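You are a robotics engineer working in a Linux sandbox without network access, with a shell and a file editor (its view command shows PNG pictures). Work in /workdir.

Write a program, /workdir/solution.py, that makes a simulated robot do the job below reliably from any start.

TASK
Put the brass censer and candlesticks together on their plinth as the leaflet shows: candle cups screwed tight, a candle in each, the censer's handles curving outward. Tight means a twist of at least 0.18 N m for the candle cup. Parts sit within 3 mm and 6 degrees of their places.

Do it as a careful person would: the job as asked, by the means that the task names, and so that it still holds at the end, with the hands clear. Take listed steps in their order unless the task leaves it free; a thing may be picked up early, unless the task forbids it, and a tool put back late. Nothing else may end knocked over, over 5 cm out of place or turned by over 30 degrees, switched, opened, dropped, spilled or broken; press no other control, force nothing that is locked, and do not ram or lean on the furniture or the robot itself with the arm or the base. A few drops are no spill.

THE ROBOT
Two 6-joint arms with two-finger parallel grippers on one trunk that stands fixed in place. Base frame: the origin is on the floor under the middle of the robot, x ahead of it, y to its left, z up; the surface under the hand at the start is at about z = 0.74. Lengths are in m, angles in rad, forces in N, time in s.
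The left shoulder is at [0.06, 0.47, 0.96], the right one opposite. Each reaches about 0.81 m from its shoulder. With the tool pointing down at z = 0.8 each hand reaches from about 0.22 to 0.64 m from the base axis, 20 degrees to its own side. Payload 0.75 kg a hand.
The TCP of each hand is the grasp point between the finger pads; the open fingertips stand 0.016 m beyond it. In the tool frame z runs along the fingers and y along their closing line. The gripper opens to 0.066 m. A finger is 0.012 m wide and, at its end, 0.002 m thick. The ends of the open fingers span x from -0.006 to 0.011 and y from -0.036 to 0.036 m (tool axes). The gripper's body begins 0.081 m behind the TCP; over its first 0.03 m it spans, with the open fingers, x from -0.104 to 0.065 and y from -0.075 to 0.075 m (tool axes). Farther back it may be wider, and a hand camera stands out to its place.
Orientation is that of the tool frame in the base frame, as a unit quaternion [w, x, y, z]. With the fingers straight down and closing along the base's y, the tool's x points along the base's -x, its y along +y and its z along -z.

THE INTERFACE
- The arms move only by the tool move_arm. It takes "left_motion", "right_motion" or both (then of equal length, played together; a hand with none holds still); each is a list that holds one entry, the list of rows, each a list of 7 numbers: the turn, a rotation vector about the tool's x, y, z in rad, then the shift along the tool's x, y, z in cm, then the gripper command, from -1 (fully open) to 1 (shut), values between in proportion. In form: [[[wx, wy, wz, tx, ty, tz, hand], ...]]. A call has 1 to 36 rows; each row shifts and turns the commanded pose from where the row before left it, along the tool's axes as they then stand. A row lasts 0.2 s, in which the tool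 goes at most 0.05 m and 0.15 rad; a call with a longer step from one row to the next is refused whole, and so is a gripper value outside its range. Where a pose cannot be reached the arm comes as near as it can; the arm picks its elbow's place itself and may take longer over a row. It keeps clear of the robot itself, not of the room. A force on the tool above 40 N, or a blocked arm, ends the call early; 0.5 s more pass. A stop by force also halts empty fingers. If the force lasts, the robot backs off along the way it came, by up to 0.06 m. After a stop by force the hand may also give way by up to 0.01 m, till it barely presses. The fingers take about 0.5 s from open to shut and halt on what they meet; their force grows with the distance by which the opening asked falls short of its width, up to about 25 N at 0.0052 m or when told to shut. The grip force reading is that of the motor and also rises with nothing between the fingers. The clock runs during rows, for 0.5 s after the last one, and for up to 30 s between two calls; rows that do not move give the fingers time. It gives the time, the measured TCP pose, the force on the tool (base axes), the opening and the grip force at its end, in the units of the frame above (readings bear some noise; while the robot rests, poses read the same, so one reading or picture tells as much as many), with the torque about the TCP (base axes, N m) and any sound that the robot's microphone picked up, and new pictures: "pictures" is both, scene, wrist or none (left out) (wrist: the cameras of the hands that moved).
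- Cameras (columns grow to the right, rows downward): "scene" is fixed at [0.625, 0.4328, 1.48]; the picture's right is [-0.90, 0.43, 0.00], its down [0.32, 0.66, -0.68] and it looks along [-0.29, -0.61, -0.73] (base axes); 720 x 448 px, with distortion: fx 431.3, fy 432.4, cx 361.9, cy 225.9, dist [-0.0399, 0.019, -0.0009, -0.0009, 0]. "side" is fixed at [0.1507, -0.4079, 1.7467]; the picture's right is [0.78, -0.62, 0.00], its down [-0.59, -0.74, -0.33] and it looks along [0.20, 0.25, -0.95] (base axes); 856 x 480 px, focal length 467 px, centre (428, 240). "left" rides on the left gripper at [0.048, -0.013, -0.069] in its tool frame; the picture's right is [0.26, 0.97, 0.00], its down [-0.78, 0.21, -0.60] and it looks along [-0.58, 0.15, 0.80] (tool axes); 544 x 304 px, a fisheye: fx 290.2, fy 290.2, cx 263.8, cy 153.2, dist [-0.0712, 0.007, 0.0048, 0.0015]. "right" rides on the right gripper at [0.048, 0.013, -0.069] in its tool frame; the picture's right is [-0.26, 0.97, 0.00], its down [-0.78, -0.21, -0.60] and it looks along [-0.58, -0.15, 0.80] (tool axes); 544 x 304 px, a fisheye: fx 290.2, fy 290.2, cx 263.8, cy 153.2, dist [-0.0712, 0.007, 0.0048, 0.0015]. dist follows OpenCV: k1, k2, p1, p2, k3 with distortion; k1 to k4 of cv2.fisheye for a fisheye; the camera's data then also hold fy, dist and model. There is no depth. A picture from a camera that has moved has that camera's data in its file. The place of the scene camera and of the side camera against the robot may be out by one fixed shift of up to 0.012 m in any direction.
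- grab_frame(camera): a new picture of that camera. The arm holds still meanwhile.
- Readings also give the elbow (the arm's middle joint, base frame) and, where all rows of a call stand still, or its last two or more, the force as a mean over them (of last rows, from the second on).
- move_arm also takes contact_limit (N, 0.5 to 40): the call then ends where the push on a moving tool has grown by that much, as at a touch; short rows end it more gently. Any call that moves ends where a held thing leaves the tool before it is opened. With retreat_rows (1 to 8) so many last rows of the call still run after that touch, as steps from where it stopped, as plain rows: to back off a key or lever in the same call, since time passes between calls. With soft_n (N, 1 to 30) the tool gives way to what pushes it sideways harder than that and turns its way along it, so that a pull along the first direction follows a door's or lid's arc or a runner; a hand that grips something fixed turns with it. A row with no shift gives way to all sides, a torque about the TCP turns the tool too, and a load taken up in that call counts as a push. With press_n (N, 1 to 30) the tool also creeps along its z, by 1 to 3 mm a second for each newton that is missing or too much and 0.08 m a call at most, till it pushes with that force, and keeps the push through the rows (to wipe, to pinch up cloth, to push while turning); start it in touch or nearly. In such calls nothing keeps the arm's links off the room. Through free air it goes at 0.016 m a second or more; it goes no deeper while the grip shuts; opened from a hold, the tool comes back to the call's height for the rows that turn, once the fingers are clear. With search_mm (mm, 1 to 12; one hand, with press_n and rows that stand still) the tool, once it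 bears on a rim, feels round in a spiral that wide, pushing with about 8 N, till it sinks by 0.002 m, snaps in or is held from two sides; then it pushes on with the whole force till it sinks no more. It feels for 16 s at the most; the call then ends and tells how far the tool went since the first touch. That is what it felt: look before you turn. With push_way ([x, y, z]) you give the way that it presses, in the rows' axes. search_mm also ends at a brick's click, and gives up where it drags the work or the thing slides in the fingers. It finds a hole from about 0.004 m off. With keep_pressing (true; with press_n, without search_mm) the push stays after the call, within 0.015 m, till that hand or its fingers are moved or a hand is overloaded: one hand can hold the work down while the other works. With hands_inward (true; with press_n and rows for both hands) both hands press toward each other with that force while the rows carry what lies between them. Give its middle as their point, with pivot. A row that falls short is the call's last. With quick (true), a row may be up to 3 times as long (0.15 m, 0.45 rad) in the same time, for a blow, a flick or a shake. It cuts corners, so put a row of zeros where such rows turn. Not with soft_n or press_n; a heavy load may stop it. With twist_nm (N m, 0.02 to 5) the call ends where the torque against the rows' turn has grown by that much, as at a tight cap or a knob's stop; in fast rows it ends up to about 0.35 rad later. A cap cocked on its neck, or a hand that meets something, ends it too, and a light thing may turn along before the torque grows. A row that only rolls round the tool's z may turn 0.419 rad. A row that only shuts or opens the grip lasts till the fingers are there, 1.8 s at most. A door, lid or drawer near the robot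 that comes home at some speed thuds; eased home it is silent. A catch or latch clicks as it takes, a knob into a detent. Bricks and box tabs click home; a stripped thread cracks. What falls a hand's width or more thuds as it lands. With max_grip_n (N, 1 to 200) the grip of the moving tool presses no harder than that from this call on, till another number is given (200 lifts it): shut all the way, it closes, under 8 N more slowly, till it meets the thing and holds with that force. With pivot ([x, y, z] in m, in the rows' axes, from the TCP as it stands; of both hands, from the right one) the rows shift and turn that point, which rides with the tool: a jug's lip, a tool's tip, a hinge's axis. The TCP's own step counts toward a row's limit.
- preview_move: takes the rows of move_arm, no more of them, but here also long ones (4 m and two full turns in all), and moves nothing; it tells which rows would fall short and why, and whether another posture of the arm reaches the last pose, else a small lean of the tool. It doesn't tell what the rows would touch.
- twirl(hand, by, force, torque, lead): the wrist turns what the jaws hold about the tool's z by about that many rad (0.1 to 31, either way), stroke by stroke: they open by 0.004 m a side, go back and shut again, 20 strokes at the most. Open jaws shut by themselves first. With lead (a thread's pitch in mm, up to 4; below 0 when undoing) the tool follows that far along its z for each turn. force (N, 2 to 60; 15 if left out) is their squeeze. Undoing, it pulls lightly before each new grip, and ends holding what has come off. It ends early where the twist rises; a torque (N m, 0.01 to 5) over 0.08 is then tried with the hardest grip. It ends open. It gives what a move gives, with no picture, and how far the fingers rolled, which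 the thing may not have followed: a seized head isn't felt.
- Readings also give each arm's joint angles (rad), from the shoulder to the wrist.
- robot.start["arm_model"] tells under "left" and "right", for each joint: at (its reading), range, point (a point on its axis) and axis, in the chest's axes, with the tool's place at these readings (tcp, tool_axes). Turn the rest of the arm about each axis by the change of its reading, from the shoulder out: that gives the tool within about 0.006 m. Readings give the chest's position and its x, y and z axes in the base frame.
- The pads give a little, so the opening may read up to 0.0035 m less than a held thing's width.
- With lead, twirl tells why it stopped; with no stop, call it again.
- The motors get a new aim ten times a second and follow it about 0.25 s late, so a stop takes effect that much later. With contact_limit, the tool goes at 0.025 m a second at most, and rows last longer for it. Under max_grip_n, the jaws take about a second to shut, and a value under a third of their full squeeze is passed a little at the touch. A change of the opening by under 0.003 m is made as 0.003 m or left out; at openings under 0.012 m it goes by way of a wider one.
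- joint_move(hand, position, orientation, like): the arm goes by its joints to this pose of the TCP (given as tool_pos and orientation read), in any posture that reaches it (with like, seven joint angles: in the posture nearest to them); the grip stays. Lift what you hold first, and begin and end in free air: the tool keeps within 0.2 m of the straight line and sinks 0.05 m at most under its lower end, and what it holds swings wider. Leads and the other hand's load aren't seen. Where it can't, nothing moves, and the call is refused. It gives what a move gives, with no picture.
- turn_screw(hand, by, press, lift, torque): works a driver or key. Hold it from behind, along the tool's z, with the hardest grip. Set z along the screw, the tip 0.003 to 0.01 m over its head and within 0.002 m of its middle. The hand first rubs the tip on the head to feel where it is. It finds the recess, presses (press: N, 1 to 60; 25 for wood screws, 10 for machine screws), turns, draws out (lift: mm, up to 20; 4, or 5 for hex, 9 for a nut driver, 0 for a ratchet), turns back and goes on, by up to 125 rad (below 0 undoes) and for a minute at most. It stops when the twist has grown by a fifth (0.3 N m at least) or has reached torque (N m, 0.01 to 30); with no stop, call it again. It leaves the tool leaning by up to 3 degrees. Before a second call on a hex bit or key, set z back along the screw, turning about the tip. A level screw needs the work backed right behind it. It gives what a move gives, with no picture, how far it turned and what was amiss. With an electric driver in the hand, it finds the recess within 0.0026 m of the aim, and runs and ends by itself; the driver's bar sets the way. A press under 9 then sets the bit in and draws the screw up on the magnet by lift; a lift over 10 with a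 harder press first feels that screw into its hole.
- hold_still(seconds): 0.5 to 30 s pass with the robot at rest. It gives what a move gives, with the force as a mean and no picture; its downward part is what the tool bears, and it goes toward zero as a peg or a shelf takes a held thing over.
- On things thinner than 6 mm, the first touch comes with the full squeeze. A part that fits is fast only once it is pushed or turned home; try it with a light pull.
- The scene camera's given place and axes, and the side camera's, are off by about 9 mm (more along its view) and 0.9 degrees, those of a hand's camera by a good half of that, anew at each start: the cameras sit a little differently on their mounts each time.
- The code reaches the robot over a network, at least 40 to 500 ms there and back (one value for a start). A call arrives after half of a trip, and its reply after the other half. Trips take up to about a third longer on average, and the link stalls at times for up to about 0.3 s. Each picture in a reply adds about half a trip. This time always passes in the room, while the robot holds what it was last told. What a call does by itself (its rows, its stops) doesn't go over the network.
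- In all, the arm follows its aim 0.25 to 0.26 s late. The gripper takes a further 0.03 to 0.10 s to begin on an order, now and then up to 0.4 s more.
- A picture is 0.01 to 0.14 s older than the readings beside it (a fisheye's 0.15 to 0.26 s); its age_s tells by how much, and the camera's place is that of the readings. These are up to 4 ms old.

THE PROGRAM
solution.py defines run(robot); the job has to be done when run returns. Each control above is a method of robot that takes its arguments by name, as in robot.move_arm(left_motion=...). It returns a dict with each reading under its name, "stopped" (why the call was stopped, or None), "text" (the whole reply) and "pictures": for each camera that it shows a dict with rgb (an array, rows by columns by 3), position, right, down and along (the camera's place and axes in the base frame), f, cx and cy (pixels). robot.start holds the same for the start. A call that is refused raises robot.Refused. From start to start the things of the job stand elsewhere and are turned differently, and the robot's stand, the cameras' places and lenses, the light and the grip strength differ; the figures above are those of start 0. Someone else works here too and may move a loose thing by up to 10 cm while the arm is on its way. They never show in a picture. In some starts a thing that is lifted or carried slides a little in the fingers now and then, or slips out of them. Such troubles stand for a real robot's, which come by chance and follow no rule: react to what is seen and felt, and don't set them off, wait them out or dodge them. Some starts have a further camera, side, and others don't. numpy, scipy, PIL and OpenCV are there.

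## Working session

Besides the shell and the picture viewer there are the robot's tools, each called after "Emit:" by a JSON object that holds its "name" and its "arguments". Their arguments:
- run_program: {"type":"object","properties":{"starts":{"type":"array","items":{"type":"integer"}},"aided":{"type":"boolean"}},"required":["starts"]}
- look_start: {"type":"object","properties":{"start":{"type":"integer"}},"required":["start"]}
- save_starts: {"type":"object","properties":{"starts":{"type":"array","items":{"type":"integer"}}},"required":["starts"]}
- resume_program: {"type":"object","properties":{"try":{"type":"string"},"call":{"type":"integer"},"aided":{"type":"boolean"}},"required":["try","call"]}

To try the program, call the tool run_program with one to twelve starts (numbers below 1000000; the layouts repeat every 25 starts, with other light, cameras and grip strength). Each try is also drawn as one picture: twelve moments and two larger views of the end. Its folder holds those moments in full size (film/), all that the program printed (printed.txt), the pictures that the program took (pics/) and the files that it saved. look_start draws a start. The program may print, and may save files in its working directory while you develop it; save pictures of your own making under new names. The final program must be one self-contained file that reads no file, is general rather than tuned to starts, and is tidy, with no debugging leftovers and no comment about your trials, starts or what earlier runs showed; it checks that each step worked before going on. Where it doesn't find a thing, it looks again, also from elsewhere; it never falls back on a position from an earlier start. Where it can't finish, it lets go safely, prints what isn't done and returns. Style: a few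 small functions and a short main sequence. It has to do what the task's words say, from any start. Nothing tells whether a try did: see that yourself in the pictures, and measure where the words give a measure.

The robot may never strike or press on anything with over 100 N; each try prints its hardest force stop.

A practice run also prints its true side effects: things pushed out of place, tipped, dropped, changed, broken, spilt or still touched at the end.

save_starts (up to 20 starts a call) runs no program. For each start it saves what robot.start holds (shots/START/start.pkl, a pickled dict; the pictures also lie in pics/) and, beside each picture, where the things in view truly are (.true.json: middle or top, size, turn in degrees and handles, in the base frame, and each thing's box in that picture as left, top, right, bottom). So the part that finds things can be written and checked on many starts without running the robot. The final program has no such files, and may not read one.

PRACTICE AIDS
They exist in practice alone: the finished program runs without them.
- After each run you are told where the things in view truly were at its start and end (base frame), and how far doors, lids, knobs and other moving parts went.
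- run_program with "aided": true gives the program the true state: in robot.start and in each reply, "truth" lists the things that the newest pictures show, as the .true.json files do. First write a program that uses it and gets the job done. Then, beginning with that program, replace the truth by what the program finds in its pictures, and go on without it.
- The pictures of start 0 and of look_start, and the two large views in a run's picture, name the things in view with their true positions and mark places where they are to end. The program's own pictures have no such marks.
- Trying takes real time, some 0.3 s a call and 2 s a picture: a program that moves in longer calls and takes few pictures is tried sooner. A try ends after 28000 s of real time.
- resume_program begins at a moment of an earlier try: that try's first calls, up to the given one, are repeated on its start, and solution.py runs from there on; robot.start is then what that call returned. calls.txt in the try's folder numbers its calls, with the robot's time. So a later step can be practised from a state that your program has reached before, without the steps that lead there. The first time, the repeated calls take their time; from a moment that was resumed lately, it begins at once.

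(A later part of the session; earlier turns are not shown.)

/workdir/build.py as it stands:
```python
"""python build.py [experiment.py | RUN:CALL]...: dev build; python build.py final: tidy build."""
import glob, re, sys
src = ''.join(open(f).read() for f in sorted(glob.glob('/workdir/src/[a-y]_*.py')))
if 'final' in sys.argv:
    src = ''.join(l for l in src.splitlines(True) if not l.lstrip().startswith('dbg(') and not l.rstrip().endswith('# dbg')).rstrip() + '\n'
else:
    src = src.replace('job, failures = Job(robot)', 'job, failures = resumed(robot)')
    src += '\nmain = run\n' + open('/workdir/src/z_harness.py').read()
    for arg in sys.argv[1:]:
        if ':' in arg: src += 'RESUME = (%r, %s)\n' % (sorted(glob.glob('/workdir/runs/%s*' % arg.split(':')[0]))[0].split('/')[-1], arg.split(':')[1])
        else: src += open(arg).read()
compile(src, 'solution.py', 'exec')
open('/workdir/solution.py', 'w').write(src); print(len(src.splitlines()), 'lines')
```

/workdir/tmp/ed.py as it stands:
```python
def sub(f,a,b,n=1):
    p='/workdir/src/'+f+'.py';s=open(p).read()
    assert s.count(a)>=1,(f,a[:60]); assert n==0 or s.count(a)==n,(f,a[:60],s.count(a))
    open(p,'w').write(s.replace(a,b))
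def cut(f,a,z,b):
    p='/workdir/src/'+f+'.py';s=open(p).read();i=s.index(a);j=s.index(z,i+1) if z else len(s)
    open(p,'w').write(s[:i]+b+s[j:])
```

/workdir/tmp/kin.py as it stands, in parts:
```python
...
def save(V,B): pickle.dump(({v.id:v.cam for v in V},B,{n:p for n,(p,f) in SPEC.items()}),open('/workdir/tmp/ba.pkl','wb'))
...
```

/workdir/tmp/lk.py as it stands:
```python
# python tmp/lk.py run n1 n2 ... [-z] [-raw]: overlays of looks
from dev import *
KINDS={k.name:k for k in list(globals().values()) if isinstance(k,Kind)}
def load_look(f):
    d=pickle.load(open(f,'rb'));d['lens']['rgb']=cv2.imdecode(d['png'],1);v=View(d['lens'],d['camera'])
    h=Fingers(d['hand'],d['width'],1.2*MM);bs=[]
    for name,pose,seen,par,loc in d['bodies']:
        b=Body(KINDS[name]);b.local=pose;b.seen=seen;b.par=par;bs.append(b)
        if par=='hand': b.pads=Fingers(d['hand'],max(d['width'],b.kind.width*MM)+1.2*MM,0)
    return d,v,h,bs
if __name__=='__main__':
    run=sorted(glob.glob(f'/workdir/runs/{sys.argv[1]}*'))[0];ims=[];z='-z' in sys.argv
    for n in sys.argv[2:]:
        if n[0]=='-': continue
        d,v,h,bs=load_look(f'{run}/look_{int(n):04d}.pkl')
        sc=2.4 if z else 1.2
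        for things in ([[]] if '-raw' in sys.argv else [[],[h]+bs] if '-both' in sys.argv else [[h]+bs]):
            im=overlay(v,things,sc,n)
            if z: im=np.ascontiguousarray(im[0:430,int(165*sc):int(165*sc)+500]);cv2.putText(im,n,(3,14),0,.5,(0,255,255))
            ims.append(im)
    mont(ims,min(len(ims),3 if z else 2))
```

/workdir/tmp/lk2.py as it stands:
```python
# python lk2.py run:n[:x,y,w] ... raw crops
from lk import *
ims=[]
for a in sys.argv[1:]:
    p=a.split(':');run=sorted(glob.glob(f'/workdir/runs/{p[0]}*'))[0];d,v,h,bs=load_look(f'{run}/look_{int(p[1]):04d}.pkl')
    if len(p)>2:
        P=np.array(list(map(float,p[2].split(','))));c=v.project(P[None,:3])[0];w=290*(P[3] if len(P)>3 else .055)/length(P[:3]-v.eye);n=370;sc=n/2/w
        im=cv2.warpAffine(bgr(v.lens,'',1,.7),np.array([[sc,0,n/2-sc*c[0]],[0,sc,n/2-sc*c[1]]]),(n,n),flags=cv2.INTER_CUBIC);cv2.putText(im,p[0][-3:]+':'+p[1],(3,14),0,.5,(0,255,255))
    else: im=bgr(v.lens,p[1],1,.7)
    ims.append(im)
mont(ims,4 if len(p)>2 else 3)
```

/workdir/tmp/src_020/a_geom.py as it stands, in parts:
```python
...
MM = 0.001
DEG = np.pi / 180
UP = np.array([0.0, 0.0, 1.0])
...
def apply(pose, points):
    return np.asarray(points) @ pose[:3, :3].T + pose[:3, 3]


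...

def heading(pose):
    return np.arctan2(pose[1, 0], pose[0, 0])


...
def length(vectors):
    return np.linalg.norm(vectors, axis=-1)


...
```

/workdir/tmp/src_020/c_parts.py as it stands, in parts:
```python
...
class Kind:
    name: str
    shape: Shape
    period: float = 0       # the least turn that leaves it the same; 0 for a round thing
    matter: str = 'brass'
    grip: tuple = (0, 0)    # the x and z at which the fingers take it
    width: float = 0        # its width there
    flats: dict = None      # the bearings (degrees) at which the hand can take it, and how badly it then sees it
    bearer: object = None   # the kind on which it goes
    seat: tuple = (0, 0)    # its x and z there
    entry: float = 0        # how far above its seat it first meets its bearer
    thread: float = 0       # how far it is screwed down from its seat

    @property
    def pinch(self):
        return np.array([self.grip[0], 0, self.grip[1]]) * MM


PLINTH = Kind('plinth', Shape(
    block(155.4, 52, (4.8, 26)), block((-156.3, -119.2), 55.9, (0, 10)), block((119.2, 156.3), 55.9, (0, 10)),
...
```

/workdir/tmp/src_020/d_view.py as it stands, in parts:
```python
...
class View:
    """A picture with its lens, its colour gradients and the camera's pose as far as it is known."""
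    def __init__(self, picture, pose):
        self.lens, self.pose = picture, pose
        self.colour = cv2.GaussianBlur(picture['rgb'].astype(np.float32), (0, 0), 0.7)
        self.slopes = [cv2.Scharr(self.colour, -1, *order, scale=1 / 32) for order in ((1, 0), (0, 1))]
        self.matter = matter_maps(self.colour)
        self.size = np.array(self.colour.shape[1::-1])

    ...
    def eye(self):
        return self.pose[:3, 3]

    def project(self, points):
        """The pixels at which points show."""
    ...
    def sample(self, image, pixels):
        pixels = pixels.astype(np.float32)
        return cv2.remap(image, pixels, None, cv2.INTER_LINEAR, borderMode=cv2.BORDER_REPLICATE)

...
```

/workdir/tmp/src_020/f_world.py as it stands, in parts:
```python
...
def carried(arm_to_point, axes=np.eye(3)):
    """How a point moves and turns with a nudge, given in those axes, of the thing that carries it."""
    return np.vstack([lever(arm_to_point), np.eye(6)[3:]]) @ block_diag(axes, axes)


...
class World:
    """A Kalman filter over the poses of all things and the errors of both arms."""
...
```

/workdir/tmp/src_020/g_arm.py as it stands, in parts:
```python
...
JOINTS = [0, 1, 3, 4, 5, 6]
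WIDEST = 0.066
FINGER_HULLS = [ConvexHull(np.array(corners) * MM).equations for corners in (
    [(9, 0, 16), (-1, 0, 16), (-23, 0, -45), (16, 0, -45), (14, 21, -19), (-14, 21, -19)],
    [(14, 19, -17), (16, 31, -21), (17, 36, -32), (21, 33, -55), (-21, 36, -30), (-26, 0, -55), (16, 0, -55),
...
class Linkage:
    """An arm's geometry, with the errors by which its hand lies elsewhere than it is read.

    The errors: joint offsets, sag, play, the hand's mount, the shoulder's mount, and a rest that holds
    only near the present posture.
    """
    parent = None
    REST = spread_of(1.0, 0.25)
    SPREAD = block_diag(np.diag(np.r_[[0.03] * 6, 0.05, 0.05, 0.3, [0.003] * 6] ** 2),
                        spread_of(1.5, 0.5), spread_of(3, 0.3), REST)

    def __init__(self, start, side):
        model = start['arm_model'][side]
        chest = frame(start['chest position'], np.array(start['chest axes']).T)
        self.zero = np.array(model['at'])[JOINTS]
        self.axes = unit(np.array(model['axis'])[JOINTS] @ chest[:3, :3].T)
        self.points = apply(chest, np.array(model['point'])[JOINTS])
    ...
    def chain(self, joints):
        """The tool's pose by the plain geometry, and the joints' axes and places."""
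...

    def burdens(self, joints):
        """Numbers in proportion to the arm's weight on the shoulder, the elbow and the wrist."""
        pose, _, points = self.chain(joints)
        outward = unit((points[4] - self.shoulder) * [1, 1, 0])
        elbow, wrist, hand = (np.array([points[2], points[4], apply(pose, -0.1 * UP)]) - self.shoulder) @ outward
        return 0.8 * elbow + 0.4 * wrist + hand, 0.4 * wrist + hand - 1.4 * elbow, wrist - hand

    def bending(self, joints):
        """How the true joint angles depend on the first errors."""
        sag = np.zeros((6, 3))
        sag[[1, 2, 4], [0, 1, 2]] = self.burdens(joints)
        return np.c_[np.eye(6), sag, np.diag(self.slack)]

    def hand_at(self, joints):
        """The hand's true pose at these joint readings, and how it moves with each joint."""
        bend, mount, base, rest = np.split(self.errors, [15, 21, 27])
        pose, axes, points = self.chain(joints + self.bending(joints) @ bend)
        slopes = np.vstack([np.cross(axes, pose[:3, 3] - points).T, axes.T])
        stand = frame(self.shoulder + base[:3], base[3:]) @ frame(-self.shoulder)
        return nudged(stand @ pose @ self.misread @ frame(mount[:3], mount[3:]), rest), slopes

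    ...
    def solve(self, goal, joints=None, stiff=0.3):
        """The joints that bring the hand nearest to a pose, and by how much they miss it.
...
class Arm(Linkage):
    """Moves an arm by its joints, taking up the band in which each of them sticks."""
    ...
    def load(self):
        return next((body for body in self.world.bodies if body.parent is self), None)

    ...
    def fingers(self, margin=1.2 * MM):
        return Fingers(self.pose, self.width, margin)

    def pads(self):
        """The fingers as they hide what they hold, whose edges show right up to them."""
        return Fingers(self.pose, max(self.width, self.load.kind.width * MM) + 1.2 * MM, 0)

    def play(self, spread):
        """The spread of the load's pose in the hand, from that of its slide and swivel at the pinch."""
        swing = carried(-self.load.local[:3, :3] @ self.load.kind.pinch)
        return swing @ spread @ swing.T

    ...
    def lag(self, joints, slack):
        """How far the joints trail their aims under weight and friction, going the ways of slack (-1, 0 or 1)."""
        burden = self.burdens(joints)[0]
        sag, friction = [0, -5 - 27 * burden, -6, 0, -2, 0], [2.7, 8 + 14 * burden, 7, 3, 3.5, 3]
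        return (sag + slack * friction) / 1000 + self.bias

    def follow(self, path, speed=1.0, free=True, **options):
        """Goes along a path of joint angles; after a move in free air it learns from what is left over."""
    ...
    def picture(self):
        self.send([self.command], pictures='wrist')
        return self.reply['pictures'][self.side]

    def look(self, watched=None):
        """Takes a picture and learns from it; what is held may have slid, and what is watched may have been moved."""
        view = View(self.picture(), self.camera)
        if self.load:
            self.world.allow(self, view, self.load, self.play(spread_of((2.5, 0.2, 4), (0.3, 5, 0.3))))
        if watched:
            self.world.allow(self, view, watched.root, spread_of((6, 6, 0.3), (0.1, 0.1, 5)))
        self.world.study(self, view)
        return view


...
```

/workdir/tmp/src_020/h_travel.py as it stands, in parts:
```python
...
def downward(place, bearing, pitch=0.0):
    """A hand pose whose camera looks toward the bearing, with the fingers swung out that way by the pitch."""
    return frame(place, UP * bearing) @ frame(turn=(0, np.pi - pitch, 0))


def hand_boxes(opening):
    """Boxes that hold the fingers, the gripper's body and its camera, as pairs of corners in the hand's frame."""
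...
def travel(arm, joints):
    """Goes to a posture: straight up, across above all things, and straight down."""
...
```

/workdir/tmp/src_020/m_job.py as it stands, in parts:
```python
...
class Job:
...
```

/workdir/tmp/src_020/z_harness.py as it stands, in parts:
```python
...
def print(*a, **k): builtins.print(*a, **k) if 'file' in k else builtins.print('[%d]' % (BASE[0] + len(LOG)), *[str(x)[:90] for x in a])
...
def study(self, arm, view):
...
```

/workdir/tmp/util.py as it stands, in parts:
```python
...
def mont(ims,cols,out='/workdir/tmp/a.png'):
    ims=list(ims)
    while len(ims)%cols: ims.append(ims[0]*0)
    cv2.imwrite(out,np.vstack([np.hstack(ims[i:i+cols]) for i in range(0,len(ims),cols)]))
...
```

View /workdir/tmp/a.png

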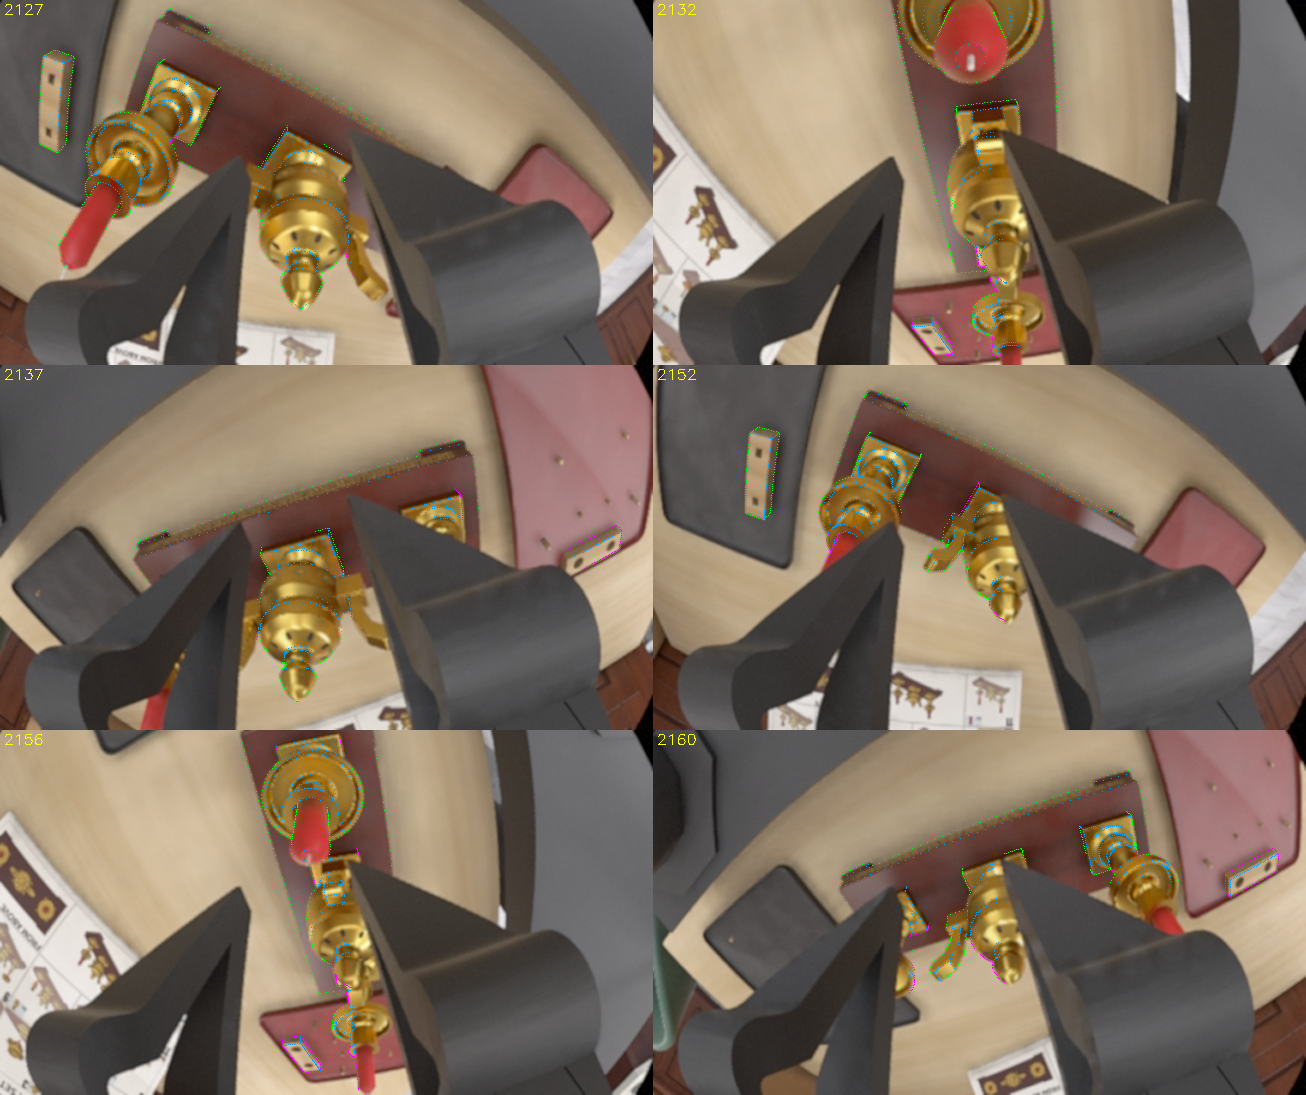

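```bash
cd /workdir
cat > tmp/exp.py <<'E'
def main(robot):
    job = Job(robot); arm = job.right; rows = []
    travel(arm, arm.solve(downward((0.36, -0.36, 1.02), 0))[0])
    for place in ((0.36, -0.36, 1.04), (0.47, -0.30, 1.04)):
      for bearing in (20, 65, 110, 155, -70, -25):
        arm.follow([arm.solve(downward(place, bearing * DEG))[0]])
        for pitch in (0, 25, 45, 0, -25, -50, -70, -30):
            q, miss = arm.solve(downward(place, bearing * DEG, pitch * DEG), arm.joints)
            if miss > 2 * MM or min(apply(arm.hand_at(q)[0], hand_boxes(.066).reshape(-1, 3))[:, 2]) < 0.93: continue
            arm.bias[:] = 0
            for qq in (q, q + [0, .03, .03, .05, .05, .05], q):
                arm.follow([qq], free=False); rows.append(np.r_[bearing, pitch, arm.joints, arm.aim, arm.slack])
        arm.follow([arm.solve(downward(place, bearing * DEG))[0]])
    np.save('lag.npy', rows)
E
python build.py tmp/exp.py; cat tmp/dev.py | head -30
```

```text
1843 lines
import sys,pickle,json,glob,time; sys.path.insert(0,'/workdir/tmp')
from util import *
for f in sorted(glob.glob('/workdir/src/[a-y]_*.py')): exec(compile(open(f).read(),f,'exec'))
np.set_printoptions(suppress=True,linewidth=220,precision=2)
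from lay import truth
U=np.array([1e3,1e3,1e3,57.3,57.3,57.3])
def overlay(view,things,sc=2,label='',gam=.7):
    im=bgr(view.lens,label,sc,gam)
    for b in things:
        if not isinstance(b,Body): continue
        try: t=Trace(view,b.kind,b.pose,[getattr(b,'pads',o) if isinstance(o,Fingers) else o for o in things if o is not b])
        except Exception as e: continue
        col={True:(0,255,0),False:(0,0,255),None:(255,0,255)}[b.seen]
        for q,r in zip((t.pixels+.5)*sc-.5,t.rim): cv2.circle(im,(int(round(q[0])),int(round(q[1]))),1 if sc>1.7 else 0,col if r else (255,160,0),-1)
    return im
VERB=[0]
def dbg(*a):
    if VERB[0]: print('   ',*a)
```

Emit:
{"name": "run_program", "arguments": {"starts": [0], "aided": true}}

```text
start 0: the program ran to its end; ended at 572 s after 277 calls; force stops 0; side effects: none; picture: runs/021_start0/film.png
truly, at the start (base frame, m): rosewood plinth middle [0.454, -0.192, 0.753], turned -100.0 degrees; candlestick foot middle [0.321, 0.184, 0.796], turned -92.0 degrees; candlestick stem middle [0.497, 0.201, 0.772], turned -92.0 degrees; drip pan middle [0.404, 0.18, 0.75], turned -92.0 degrees; red candle middle [0.543, 0.15, 0.777], turned -92.0 degrees; candlestick foot middle [0.317, 0.074, 0.796], turned -92.0 degrees; candlestick stem middle [0.491, 0.042, 0.772], turned -92.0 degrees; drip pan middle [0.4, 0.07, 0.75], turned -92.0 degrees; red candle middle [0.541, 0.09, 0.777], turned -92.0 degrees; censer pedestal middle [0.325, -0.451, 0.767], turned -93.0 degrees; censer bowl middle [0.39, -0.549, 0.769], turned -93.0 degrees; censer handle middle [0.415, -0.449, 0.776], turned -93.0 degrees; censer handle middle [0.475, -0.452, 0.776], turned -93.0 degrees; censer lid middle [0.473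, -0.543, 0.765], turned -48.0 degrees; lotus bud finial middle [0.319, -0.612, 0.76], turned 78.0 degrees; candle cup middle [0.48, 0.147, 0.758], turned -92.0 degrees
truly, at the end (base frame, m): rosewood plinth middle [0.454, -0.192, 0.753], turned -100.0 degrees; candlestick foot middle [0.321, 0.184, 0.796], turned -92.0 degrees; candlestick stem middle [0.497, 0.201, 0.772], turned -92.0 degrees; drip pan middle [0.404, 0.18, 0.75], turned -92.0 degrees; red candle middle [0.543, 0.15, 0.777], turned -92.0 degrees; candlestick foot middle [0.317, 0.074, 0.796], turned -92.0 degrees; candlestick stem middle [0.491, 0.042, 0.772], turned -92.0 degrees; drip pan middle [0.4, 0.07, 0.75], turned -92.0 degrees; red candle middle [0.541, 0.09, 0.777], turned -92.0 degrees; censer pedestal middle [0.325, -0.451, 0.767], turned -93.0 degrees; censer bowl middle [0.39, -0.549, 0.769], turned -93.0 degrees; censer handle middle [0.415, -0.449, 0.776], turned -93.0 degrees; censer handle middle [0.475, -0.452, 0.776], turned -93.0 degrees; censer lid middle [0.473, -0.543, 0.765], turned -48.0 degrees; lotus bud finial middle [0.319, -0.612, 0.76], turned 78.0 degrees; candle cup middle [0.48, 0.147, 0.758], turned -92.0 degrees
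[277] real 370 s, cpu 3 s, calls 277
```

```bash
cd /workdir && cat > tmp/lagfit.py <<'E'
from dev import *
start,LOG=pickle.load(open('/workdir/runs/021_start0/log.pkl','rb'))
class R: pass
R.start=start
arm=Arm(R,World(),'right')
A=np.load('/workdir/runs/021_start0/lag.npy');q,aim,sl=A[:,2:8],A[:,8:14],A[:,14:20]
def mom(j):
    pose,axes,pts=arm.chain(j);ms=[(0.8,pts[2],2),(0.4,pts[4],4),(1,apply(pose,[0,0,-.1]),6)]
    return np.array([sum(m*axes[i]@np.cross(p-pts[i],-UP) for m,p,k in ms if k>i) for i in range(6)]),axes[:,]@np.cross(pose[:3,0],-UP)
M=np.array([mom(j)[0] for j in q]);X=np.array([mom(j)[1] for j in q])
print(len(q),arm.low,arm.high);print(M[:3],[arm.burdens(j) for j in q[:3]])
for i in range(6):
    y=(aim-q)[:,i]*1e3;D=np.c_[np.ones(len(q)),M[:,i],X[:,i],sl[:,i],sl[:,i]*abs(M[:,i])]
    c=np.linalg.lstsq(D,y)[0];print(i,c,'rms',(y-D@c).std().round(1),'was',(y-np.array([arm.lag(j,s)[i] for j,s in zip(q,sl)])*1e3).std().round(1),M[:,i].min().round(3),M[:,i].max().round(3))
for k in range(0,min(len(q),60),1): print(A[k,:2],q[k,3:],((aim-q)[k]*1e3).round(),sl[k].astype(int)) if k%3 else 0
E
cd tmp && python lagfit.py | head -40; grep -c ASTRAY ../runs/021_start0/dbg.txt; grep -v travel ../runs/021_start0/dbg.txt | head
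```

```text
246 [-2.97 -1.74  0.48 -2.97  0.3  -2.97] [2.97 1.14 3.03 2.97 2.12 2.97]
[[ 0.    0.46  0.42 -0.    0.    0.  ]
 [ 0.    0.47  0.41 -0.01 -0.01  0.  ]
 [ 0.    0.46  0.42  0.    0.   -0.  ]] [(np.float64(0.4593368109763529), np.float64(0.419002424974802), np.float64(-0.00038377887510931963)), (np.float64(0.4711310576625645), np.float64(0.4053117755199392), np.float64(0.010546643778130083)), (np.float64(0.4638722537341779), np.float64(0.4188378130388433), np.float64(-8.467680825979818e-05))]
0 [-0.23  0.    0.    1.69  0.  ] rms 2.0 was 2.3 0.0 0.0
1 [-9.85 -5.74  0.85  6.34 14.01] rms 3.7 was 5.0 0.224 0.861
2 [ -3.89 -31.12  -1.88  12.65 -11.3 ] rms 7.9 was 8.1 0.305 0.482
3 [  0.96 -64.9   -0.5    2.21  21.22] rms 2.9 was 4.1 -0.083 0.081
4 [  7.58 -20.1    1.44   3.59  20.39] rms 5.5 was 5.7 -0.07 0.071
5 [     -0.65  -47768.63       3.57      -1.24 1045159.23] rms 6.2 was 6.7 -0.0 0.0
[20.  0.] [0.05 1.54 0.05] [ 2. -2.  4.  1.  4.  6.] [1 1 1 1 1 1]
[20.  0.] [-0.    1.49  0.  ] [ -1. -30.  -8.  -1.  -9.  -4.] [ 1 -1 -1 -1 -1 -1]
[20. 25.] [0.04 1.05 0.06] [-5. -1.  2.  8.  6. -5.] [1 1 1 1 1 1]
[20. 25.] [ 0.    1.01 -0.  ] [  0. -21. -15.  -3.  -6.   1.] [-1 -1 -1 -1 -1 -1]
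[20. 45.] [0.05 0.63 0.05] [ 0.  4. -2. -2. -2.  4.] [-1  1  1  1  1  1]
[20. 45.] [-0.02  0.58  0.02] [ -4. -15. -16.  15.  -6. -17.] [ 1 -1 -1 -1 -1 -1]
[20.  0.] [0.05 1.53 0.05] [ 0. -1. -2.  4.  5. -0.] [1 1 1 1 1 1]
[20.  0.] [-0.    1.49  0.  ] [ -2. -28. -14.  -1.  -7.  -4.] [-1 -1 -1 -1 -1 -1]
[ 20. -25.] [0.05 1.96 0.05] [ 1. -1. -5.  5. 11.  8.] [1 1 1 1 1 1]
[ 20. -25.] [0.   1.92 0.  ] [ -2. -30. -19.  -2.   1.  -3.] [-1 -1 -1 -1 -1 -1]
[ 20. -30.] [0.05 2.05 0.05] [ 2. -3.  2.  4.  3.  1.] [1 1 1 1 1 1]
[ 20. -30.] [-0.  2.  0.] [ -1. -36. -14.  -1.   0.  -3.] [ 1 -1 -1 -1 -1 -1]
[65.  0.] [ 0.05  1.53 -0.74] [ 3.  1. -4.  2.  7.  9.] [-1  1  1  1  1  1]
[65.  0.] [ 0.    1.49 -0.79] [  0. -28. -14.  -3.  -4.  -4.] [ 1 -1 -1 -1 -1 -1]
[65. 25.] [ 0.44  1.25 -1.06] [-1.  4. -5.  6.  7.  2.] [1 1 1 1 1 1]
[65. 25.] [ 0.39  1.21 -1.1 ] [  0. -26. -12.   3.  -8.  -7.] [-1 -1 -1 -1 -1 -1]
[65. 45.] [ 0.87  1.17 -1.47] [ 1.  1. -1.  8.  6.  7.] [-1  1  1  1  1  1]
[65. 45.] [ 0.81  1.12 -1.51] [  1. -19. -15.   3.  -1.  -4.] [ 1 -1 -1 -1 -1 -1]
[65.  0.] [ 0.05  1.53 -0.73] [ 2. -4.  0.  3.  8.  5.] [1 1 1 1 1 1]
[65.  0.] [-0.    1.48 -0.79] [  2. -28. -13.  -3.  -4.   1.] [ 1 -1 -1 -1 -1 -1]
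[ 65. -25.] [-0.21  1.86 -0.59] [-4. -0. -4.  2.  6. -0.] [-1  1  1  1  1  1]
[ 65. -25.] [-0.26  1.81 -0.65] [ -2. -31. -14.  -3.  -1.  -2.] [-1 -1 -1 -1 -1 -1]
[ 65. -50.] [-0.42  2.16 -0.57] [-1. -6. -2.  1.  7. -0.] [-1  1  1  1  1  1]
[ 65. -50.] [-0.47  2.11 -0.63] [  1. -39.  -9.  -6.  -3.  -1.] [ 1 -1 -1 -1 -1 -1]
[ 65. -30.] [-0.25  1.92 -0.58] [-4.  3. -9.  2. 15. -5.] [-1  1  1  1  1  1]
[ 65. -30.] [-0.3   1.88 -0.63] [ -4. -32. -14.  -3.  -4.  -5.] [-1 -1 -1 -1 -1 -1]
[110.   0.] [ 0.05  1.53 -1.52] [-1.  0. -3.  2.  6.  1.] [-1  1  1  1  1  1]
[110.   0.] [-0.    1.48 -1.57] [  2. -26. -19.   0.  -1.  -0.] [ 1 -1 -1 -1 -1 -1]
[110.  25.] [ 0.46  1.59 -1.81] [ 3.  3. -3.  9. 11.  7.] [1 1 1 1 1 1]
[110.  25.] [ 0.41  1.54 -1.86] [ -1. -26. -16.   4.   1.  -3.] [ 1 -1 -1 -1 -1 -1]
0
```

```bash
cd /workdir && cat > tmp/e1.py <<'E'
from ed import *
# --- arm: weight on each joint
cut('g_arm', '    def burdens(self, joints):', '    def hand_at(', '''    def burdens(self, joints):
        """Numbers in proportion to the torque that the arm's weight puts on each joint."""
        pose, axes, points = self.chain(joints)
        masses = np.array([[0.8, 0.4, 1]] * 2 + [[0, 0.4, 1]] + [[0, 0, 1]] * 3)
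        places = np.array([points[2], points[4], apply(pose, -0.1 * UP)])
        return (axes * np.cross(UP, masses @ places - masses.sum(1)[:, None] * points)).sum(1)

    def bending(self, joints):
        """How the true joint angles depend on the first errors."""
        return np.c_[np.eye(6), np.diag(self.burdens(joints))[:, 1:5], np.diag(self.slack)]

''')
sub('g_arm', '0.05, 0.05, 0.3, [0.003]', '0.05, 0.05, 0.3, 0.3, [0.003]')
sub('g_arm', '[15, 21, 27]', '[16, 22, 28]')
sub('g_arm', '''        burden = self.burdens(joints)[0]
        sag, friction = [0, -5 - 27 * burden, -6, 0, -2, 0], [2.7, 8 + 14 * burden, 7, 3, 3.5, 3]
''', '''        burdens = self.burdens(joints)
        sag = [0, -5, -6, 0, -2, 0] - burdens * [0, 27, 0, 60, 20, 0]
        friction = [2.7, 8, 7, 3, 3.5, 3] + abs(burdens) * [0, 14, 0, 15, 15, 0]
''')
sub('g_arm', '''    @property
    def twist(self):
        """The torque against a clockwise turn of the hand, the wrist's own friction included."""
        return -self.read[:3, 2] @ self.reply[self.side + '_moment']

''', '')
sub('g_arm', '''swivel at the pinch."""
        swing = carried(-self.load.local[:3, :3] @ self.load.kind.pinch)''', '''swivel between the pads."""
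        swing = carried(self.load.local[:3, 3] - PAD)''')
sub('g_arm', 'WIDEST = 0.066\n', 'WIDEST = 0.066\nPAD = np.array([2.5, 0, 8]) * MM    # where the fingers hold best, in the hand\'s frame\n')
sub('g_arm', '''        view = View(self.picture(), self.camera)
''', '''        view = View(self.picture(), self.camera)
''')
sub('g_arm', '''        self.world.study(self, view)
''', '''        self.world.study(self, view)
        view.fingers = self.fingers()
''')
sub('d_view', 'self.lens, self.pose = picture, pose', 'self.lens, self.pose, self.fingers = picture, pose, None')
open('/workdir/src/z_harness.py','a').write("\nArm.twist = property(lambda self: -self.read[:3, 2] @ self.reply[self.side + '_moment'])\n")
# --- geometry
sub('a_geom', '''def heading(pose):''', '''def turn_onto(start, end):
    """The least rotation that brings one direction onto another."""
    return Rotation.align_vectors([end], [start])[0].as_matrix()


def heading(pose):''')
E
cd tmp && python e1.py && python -c "
import scipy;print(scipy.__version__)
from scipy.spatial.transform import Rotation
print(Rotation.align_vectors([[0,0,1]],[[0,.1,1]])[0].as_rotvec())"
python lk2.py 020_start102:$(ls ../runs/020_start102/look_* | sed -E 's/.*look_0*([0-9]+).pkl/\1/' | awk '$1>380' | head -1) >/dev/null; grep -n "TROUBLE\|DROP" ../runs/020_start102/dbg.txt ../runs/016_start0/dbg.txt | head; ls ../runs/016_start0 | grep -v look_ | head -20
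```

```text
1.16.1
[0.09966865 0.         0.        ]
../runs/020_start102/dbg.txt:203:[261] DROP handle [ 467.68 -442.94  855.8 ]
../runs/020_start102/dbg.txt:204:[261] TROUBLE the handle has left the fingers
../runs/020_start102/dbg.txt:241:[303] TROUBLE the handle is not between the fingers
../runs/020_start102/dbg.txt:279:[344] TROUBLE the handle is not between the fingers
../runs/020_start102/dbg.txt:315:[384] TROUBLE the handle is not between the fingers
calls.txt
dbg.txt
film
film.png
log.pkl
pics
printed.txt
solution.py
state_0221.pkl
state_0260.pkl
state_0302.pkl
state_0345.pkl
state_0432.pkl
state_0517.pkl
state_0642.pkl
state_0770.pkl
state_0935.pkl
state_1018.pkl
state_1090.pkl
```

```bash
cd /workdir/tmp && cat > hole.py <<'E'
from lk import *
ims=[]
for run in ('020_start102','020_start105','020_start107'):
  best=[]
  for f in sorted(glob.glob(f'/workdir/runs/{run}/look_0[23]*.pkl')):
    d=pickle.load(open(f,'rb'))
    for b in d['bodies']:
        if b[0]=='handle rack' and b[2] and sum(c[0]=='handle' and c[1][2,3]<.76 for c in d['bodies'])<2: best.append((length(b[1][:3,3]-d['camera'][:3,3]),f,b[1]))
  for _,f,P in sorted(best,key=lambda t:t[0])[:40:8]:
    d,v,h,bs=load_look(f)
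    g=np.stack(np.meshgrid(np.arange(-16,16,.125),np.arange(-45,45,.125),[17.6]),-1)[:,:,0]*MM
    im=v.sample(bgr(v.lens,'',1,.7),v.project(apply(P,g)))
    for y in (-30,30): cv2.rectangle(im,(128-40,int((y+45)*8)-40),(128+40,int((y+45)*8)+40),(0,255,0),1)
    ims.append(cv2.resize(im,None,fx=.6,fy=.6))
mont(ims[:10],10)
E
python hole.py
```

```text
(no output)
```

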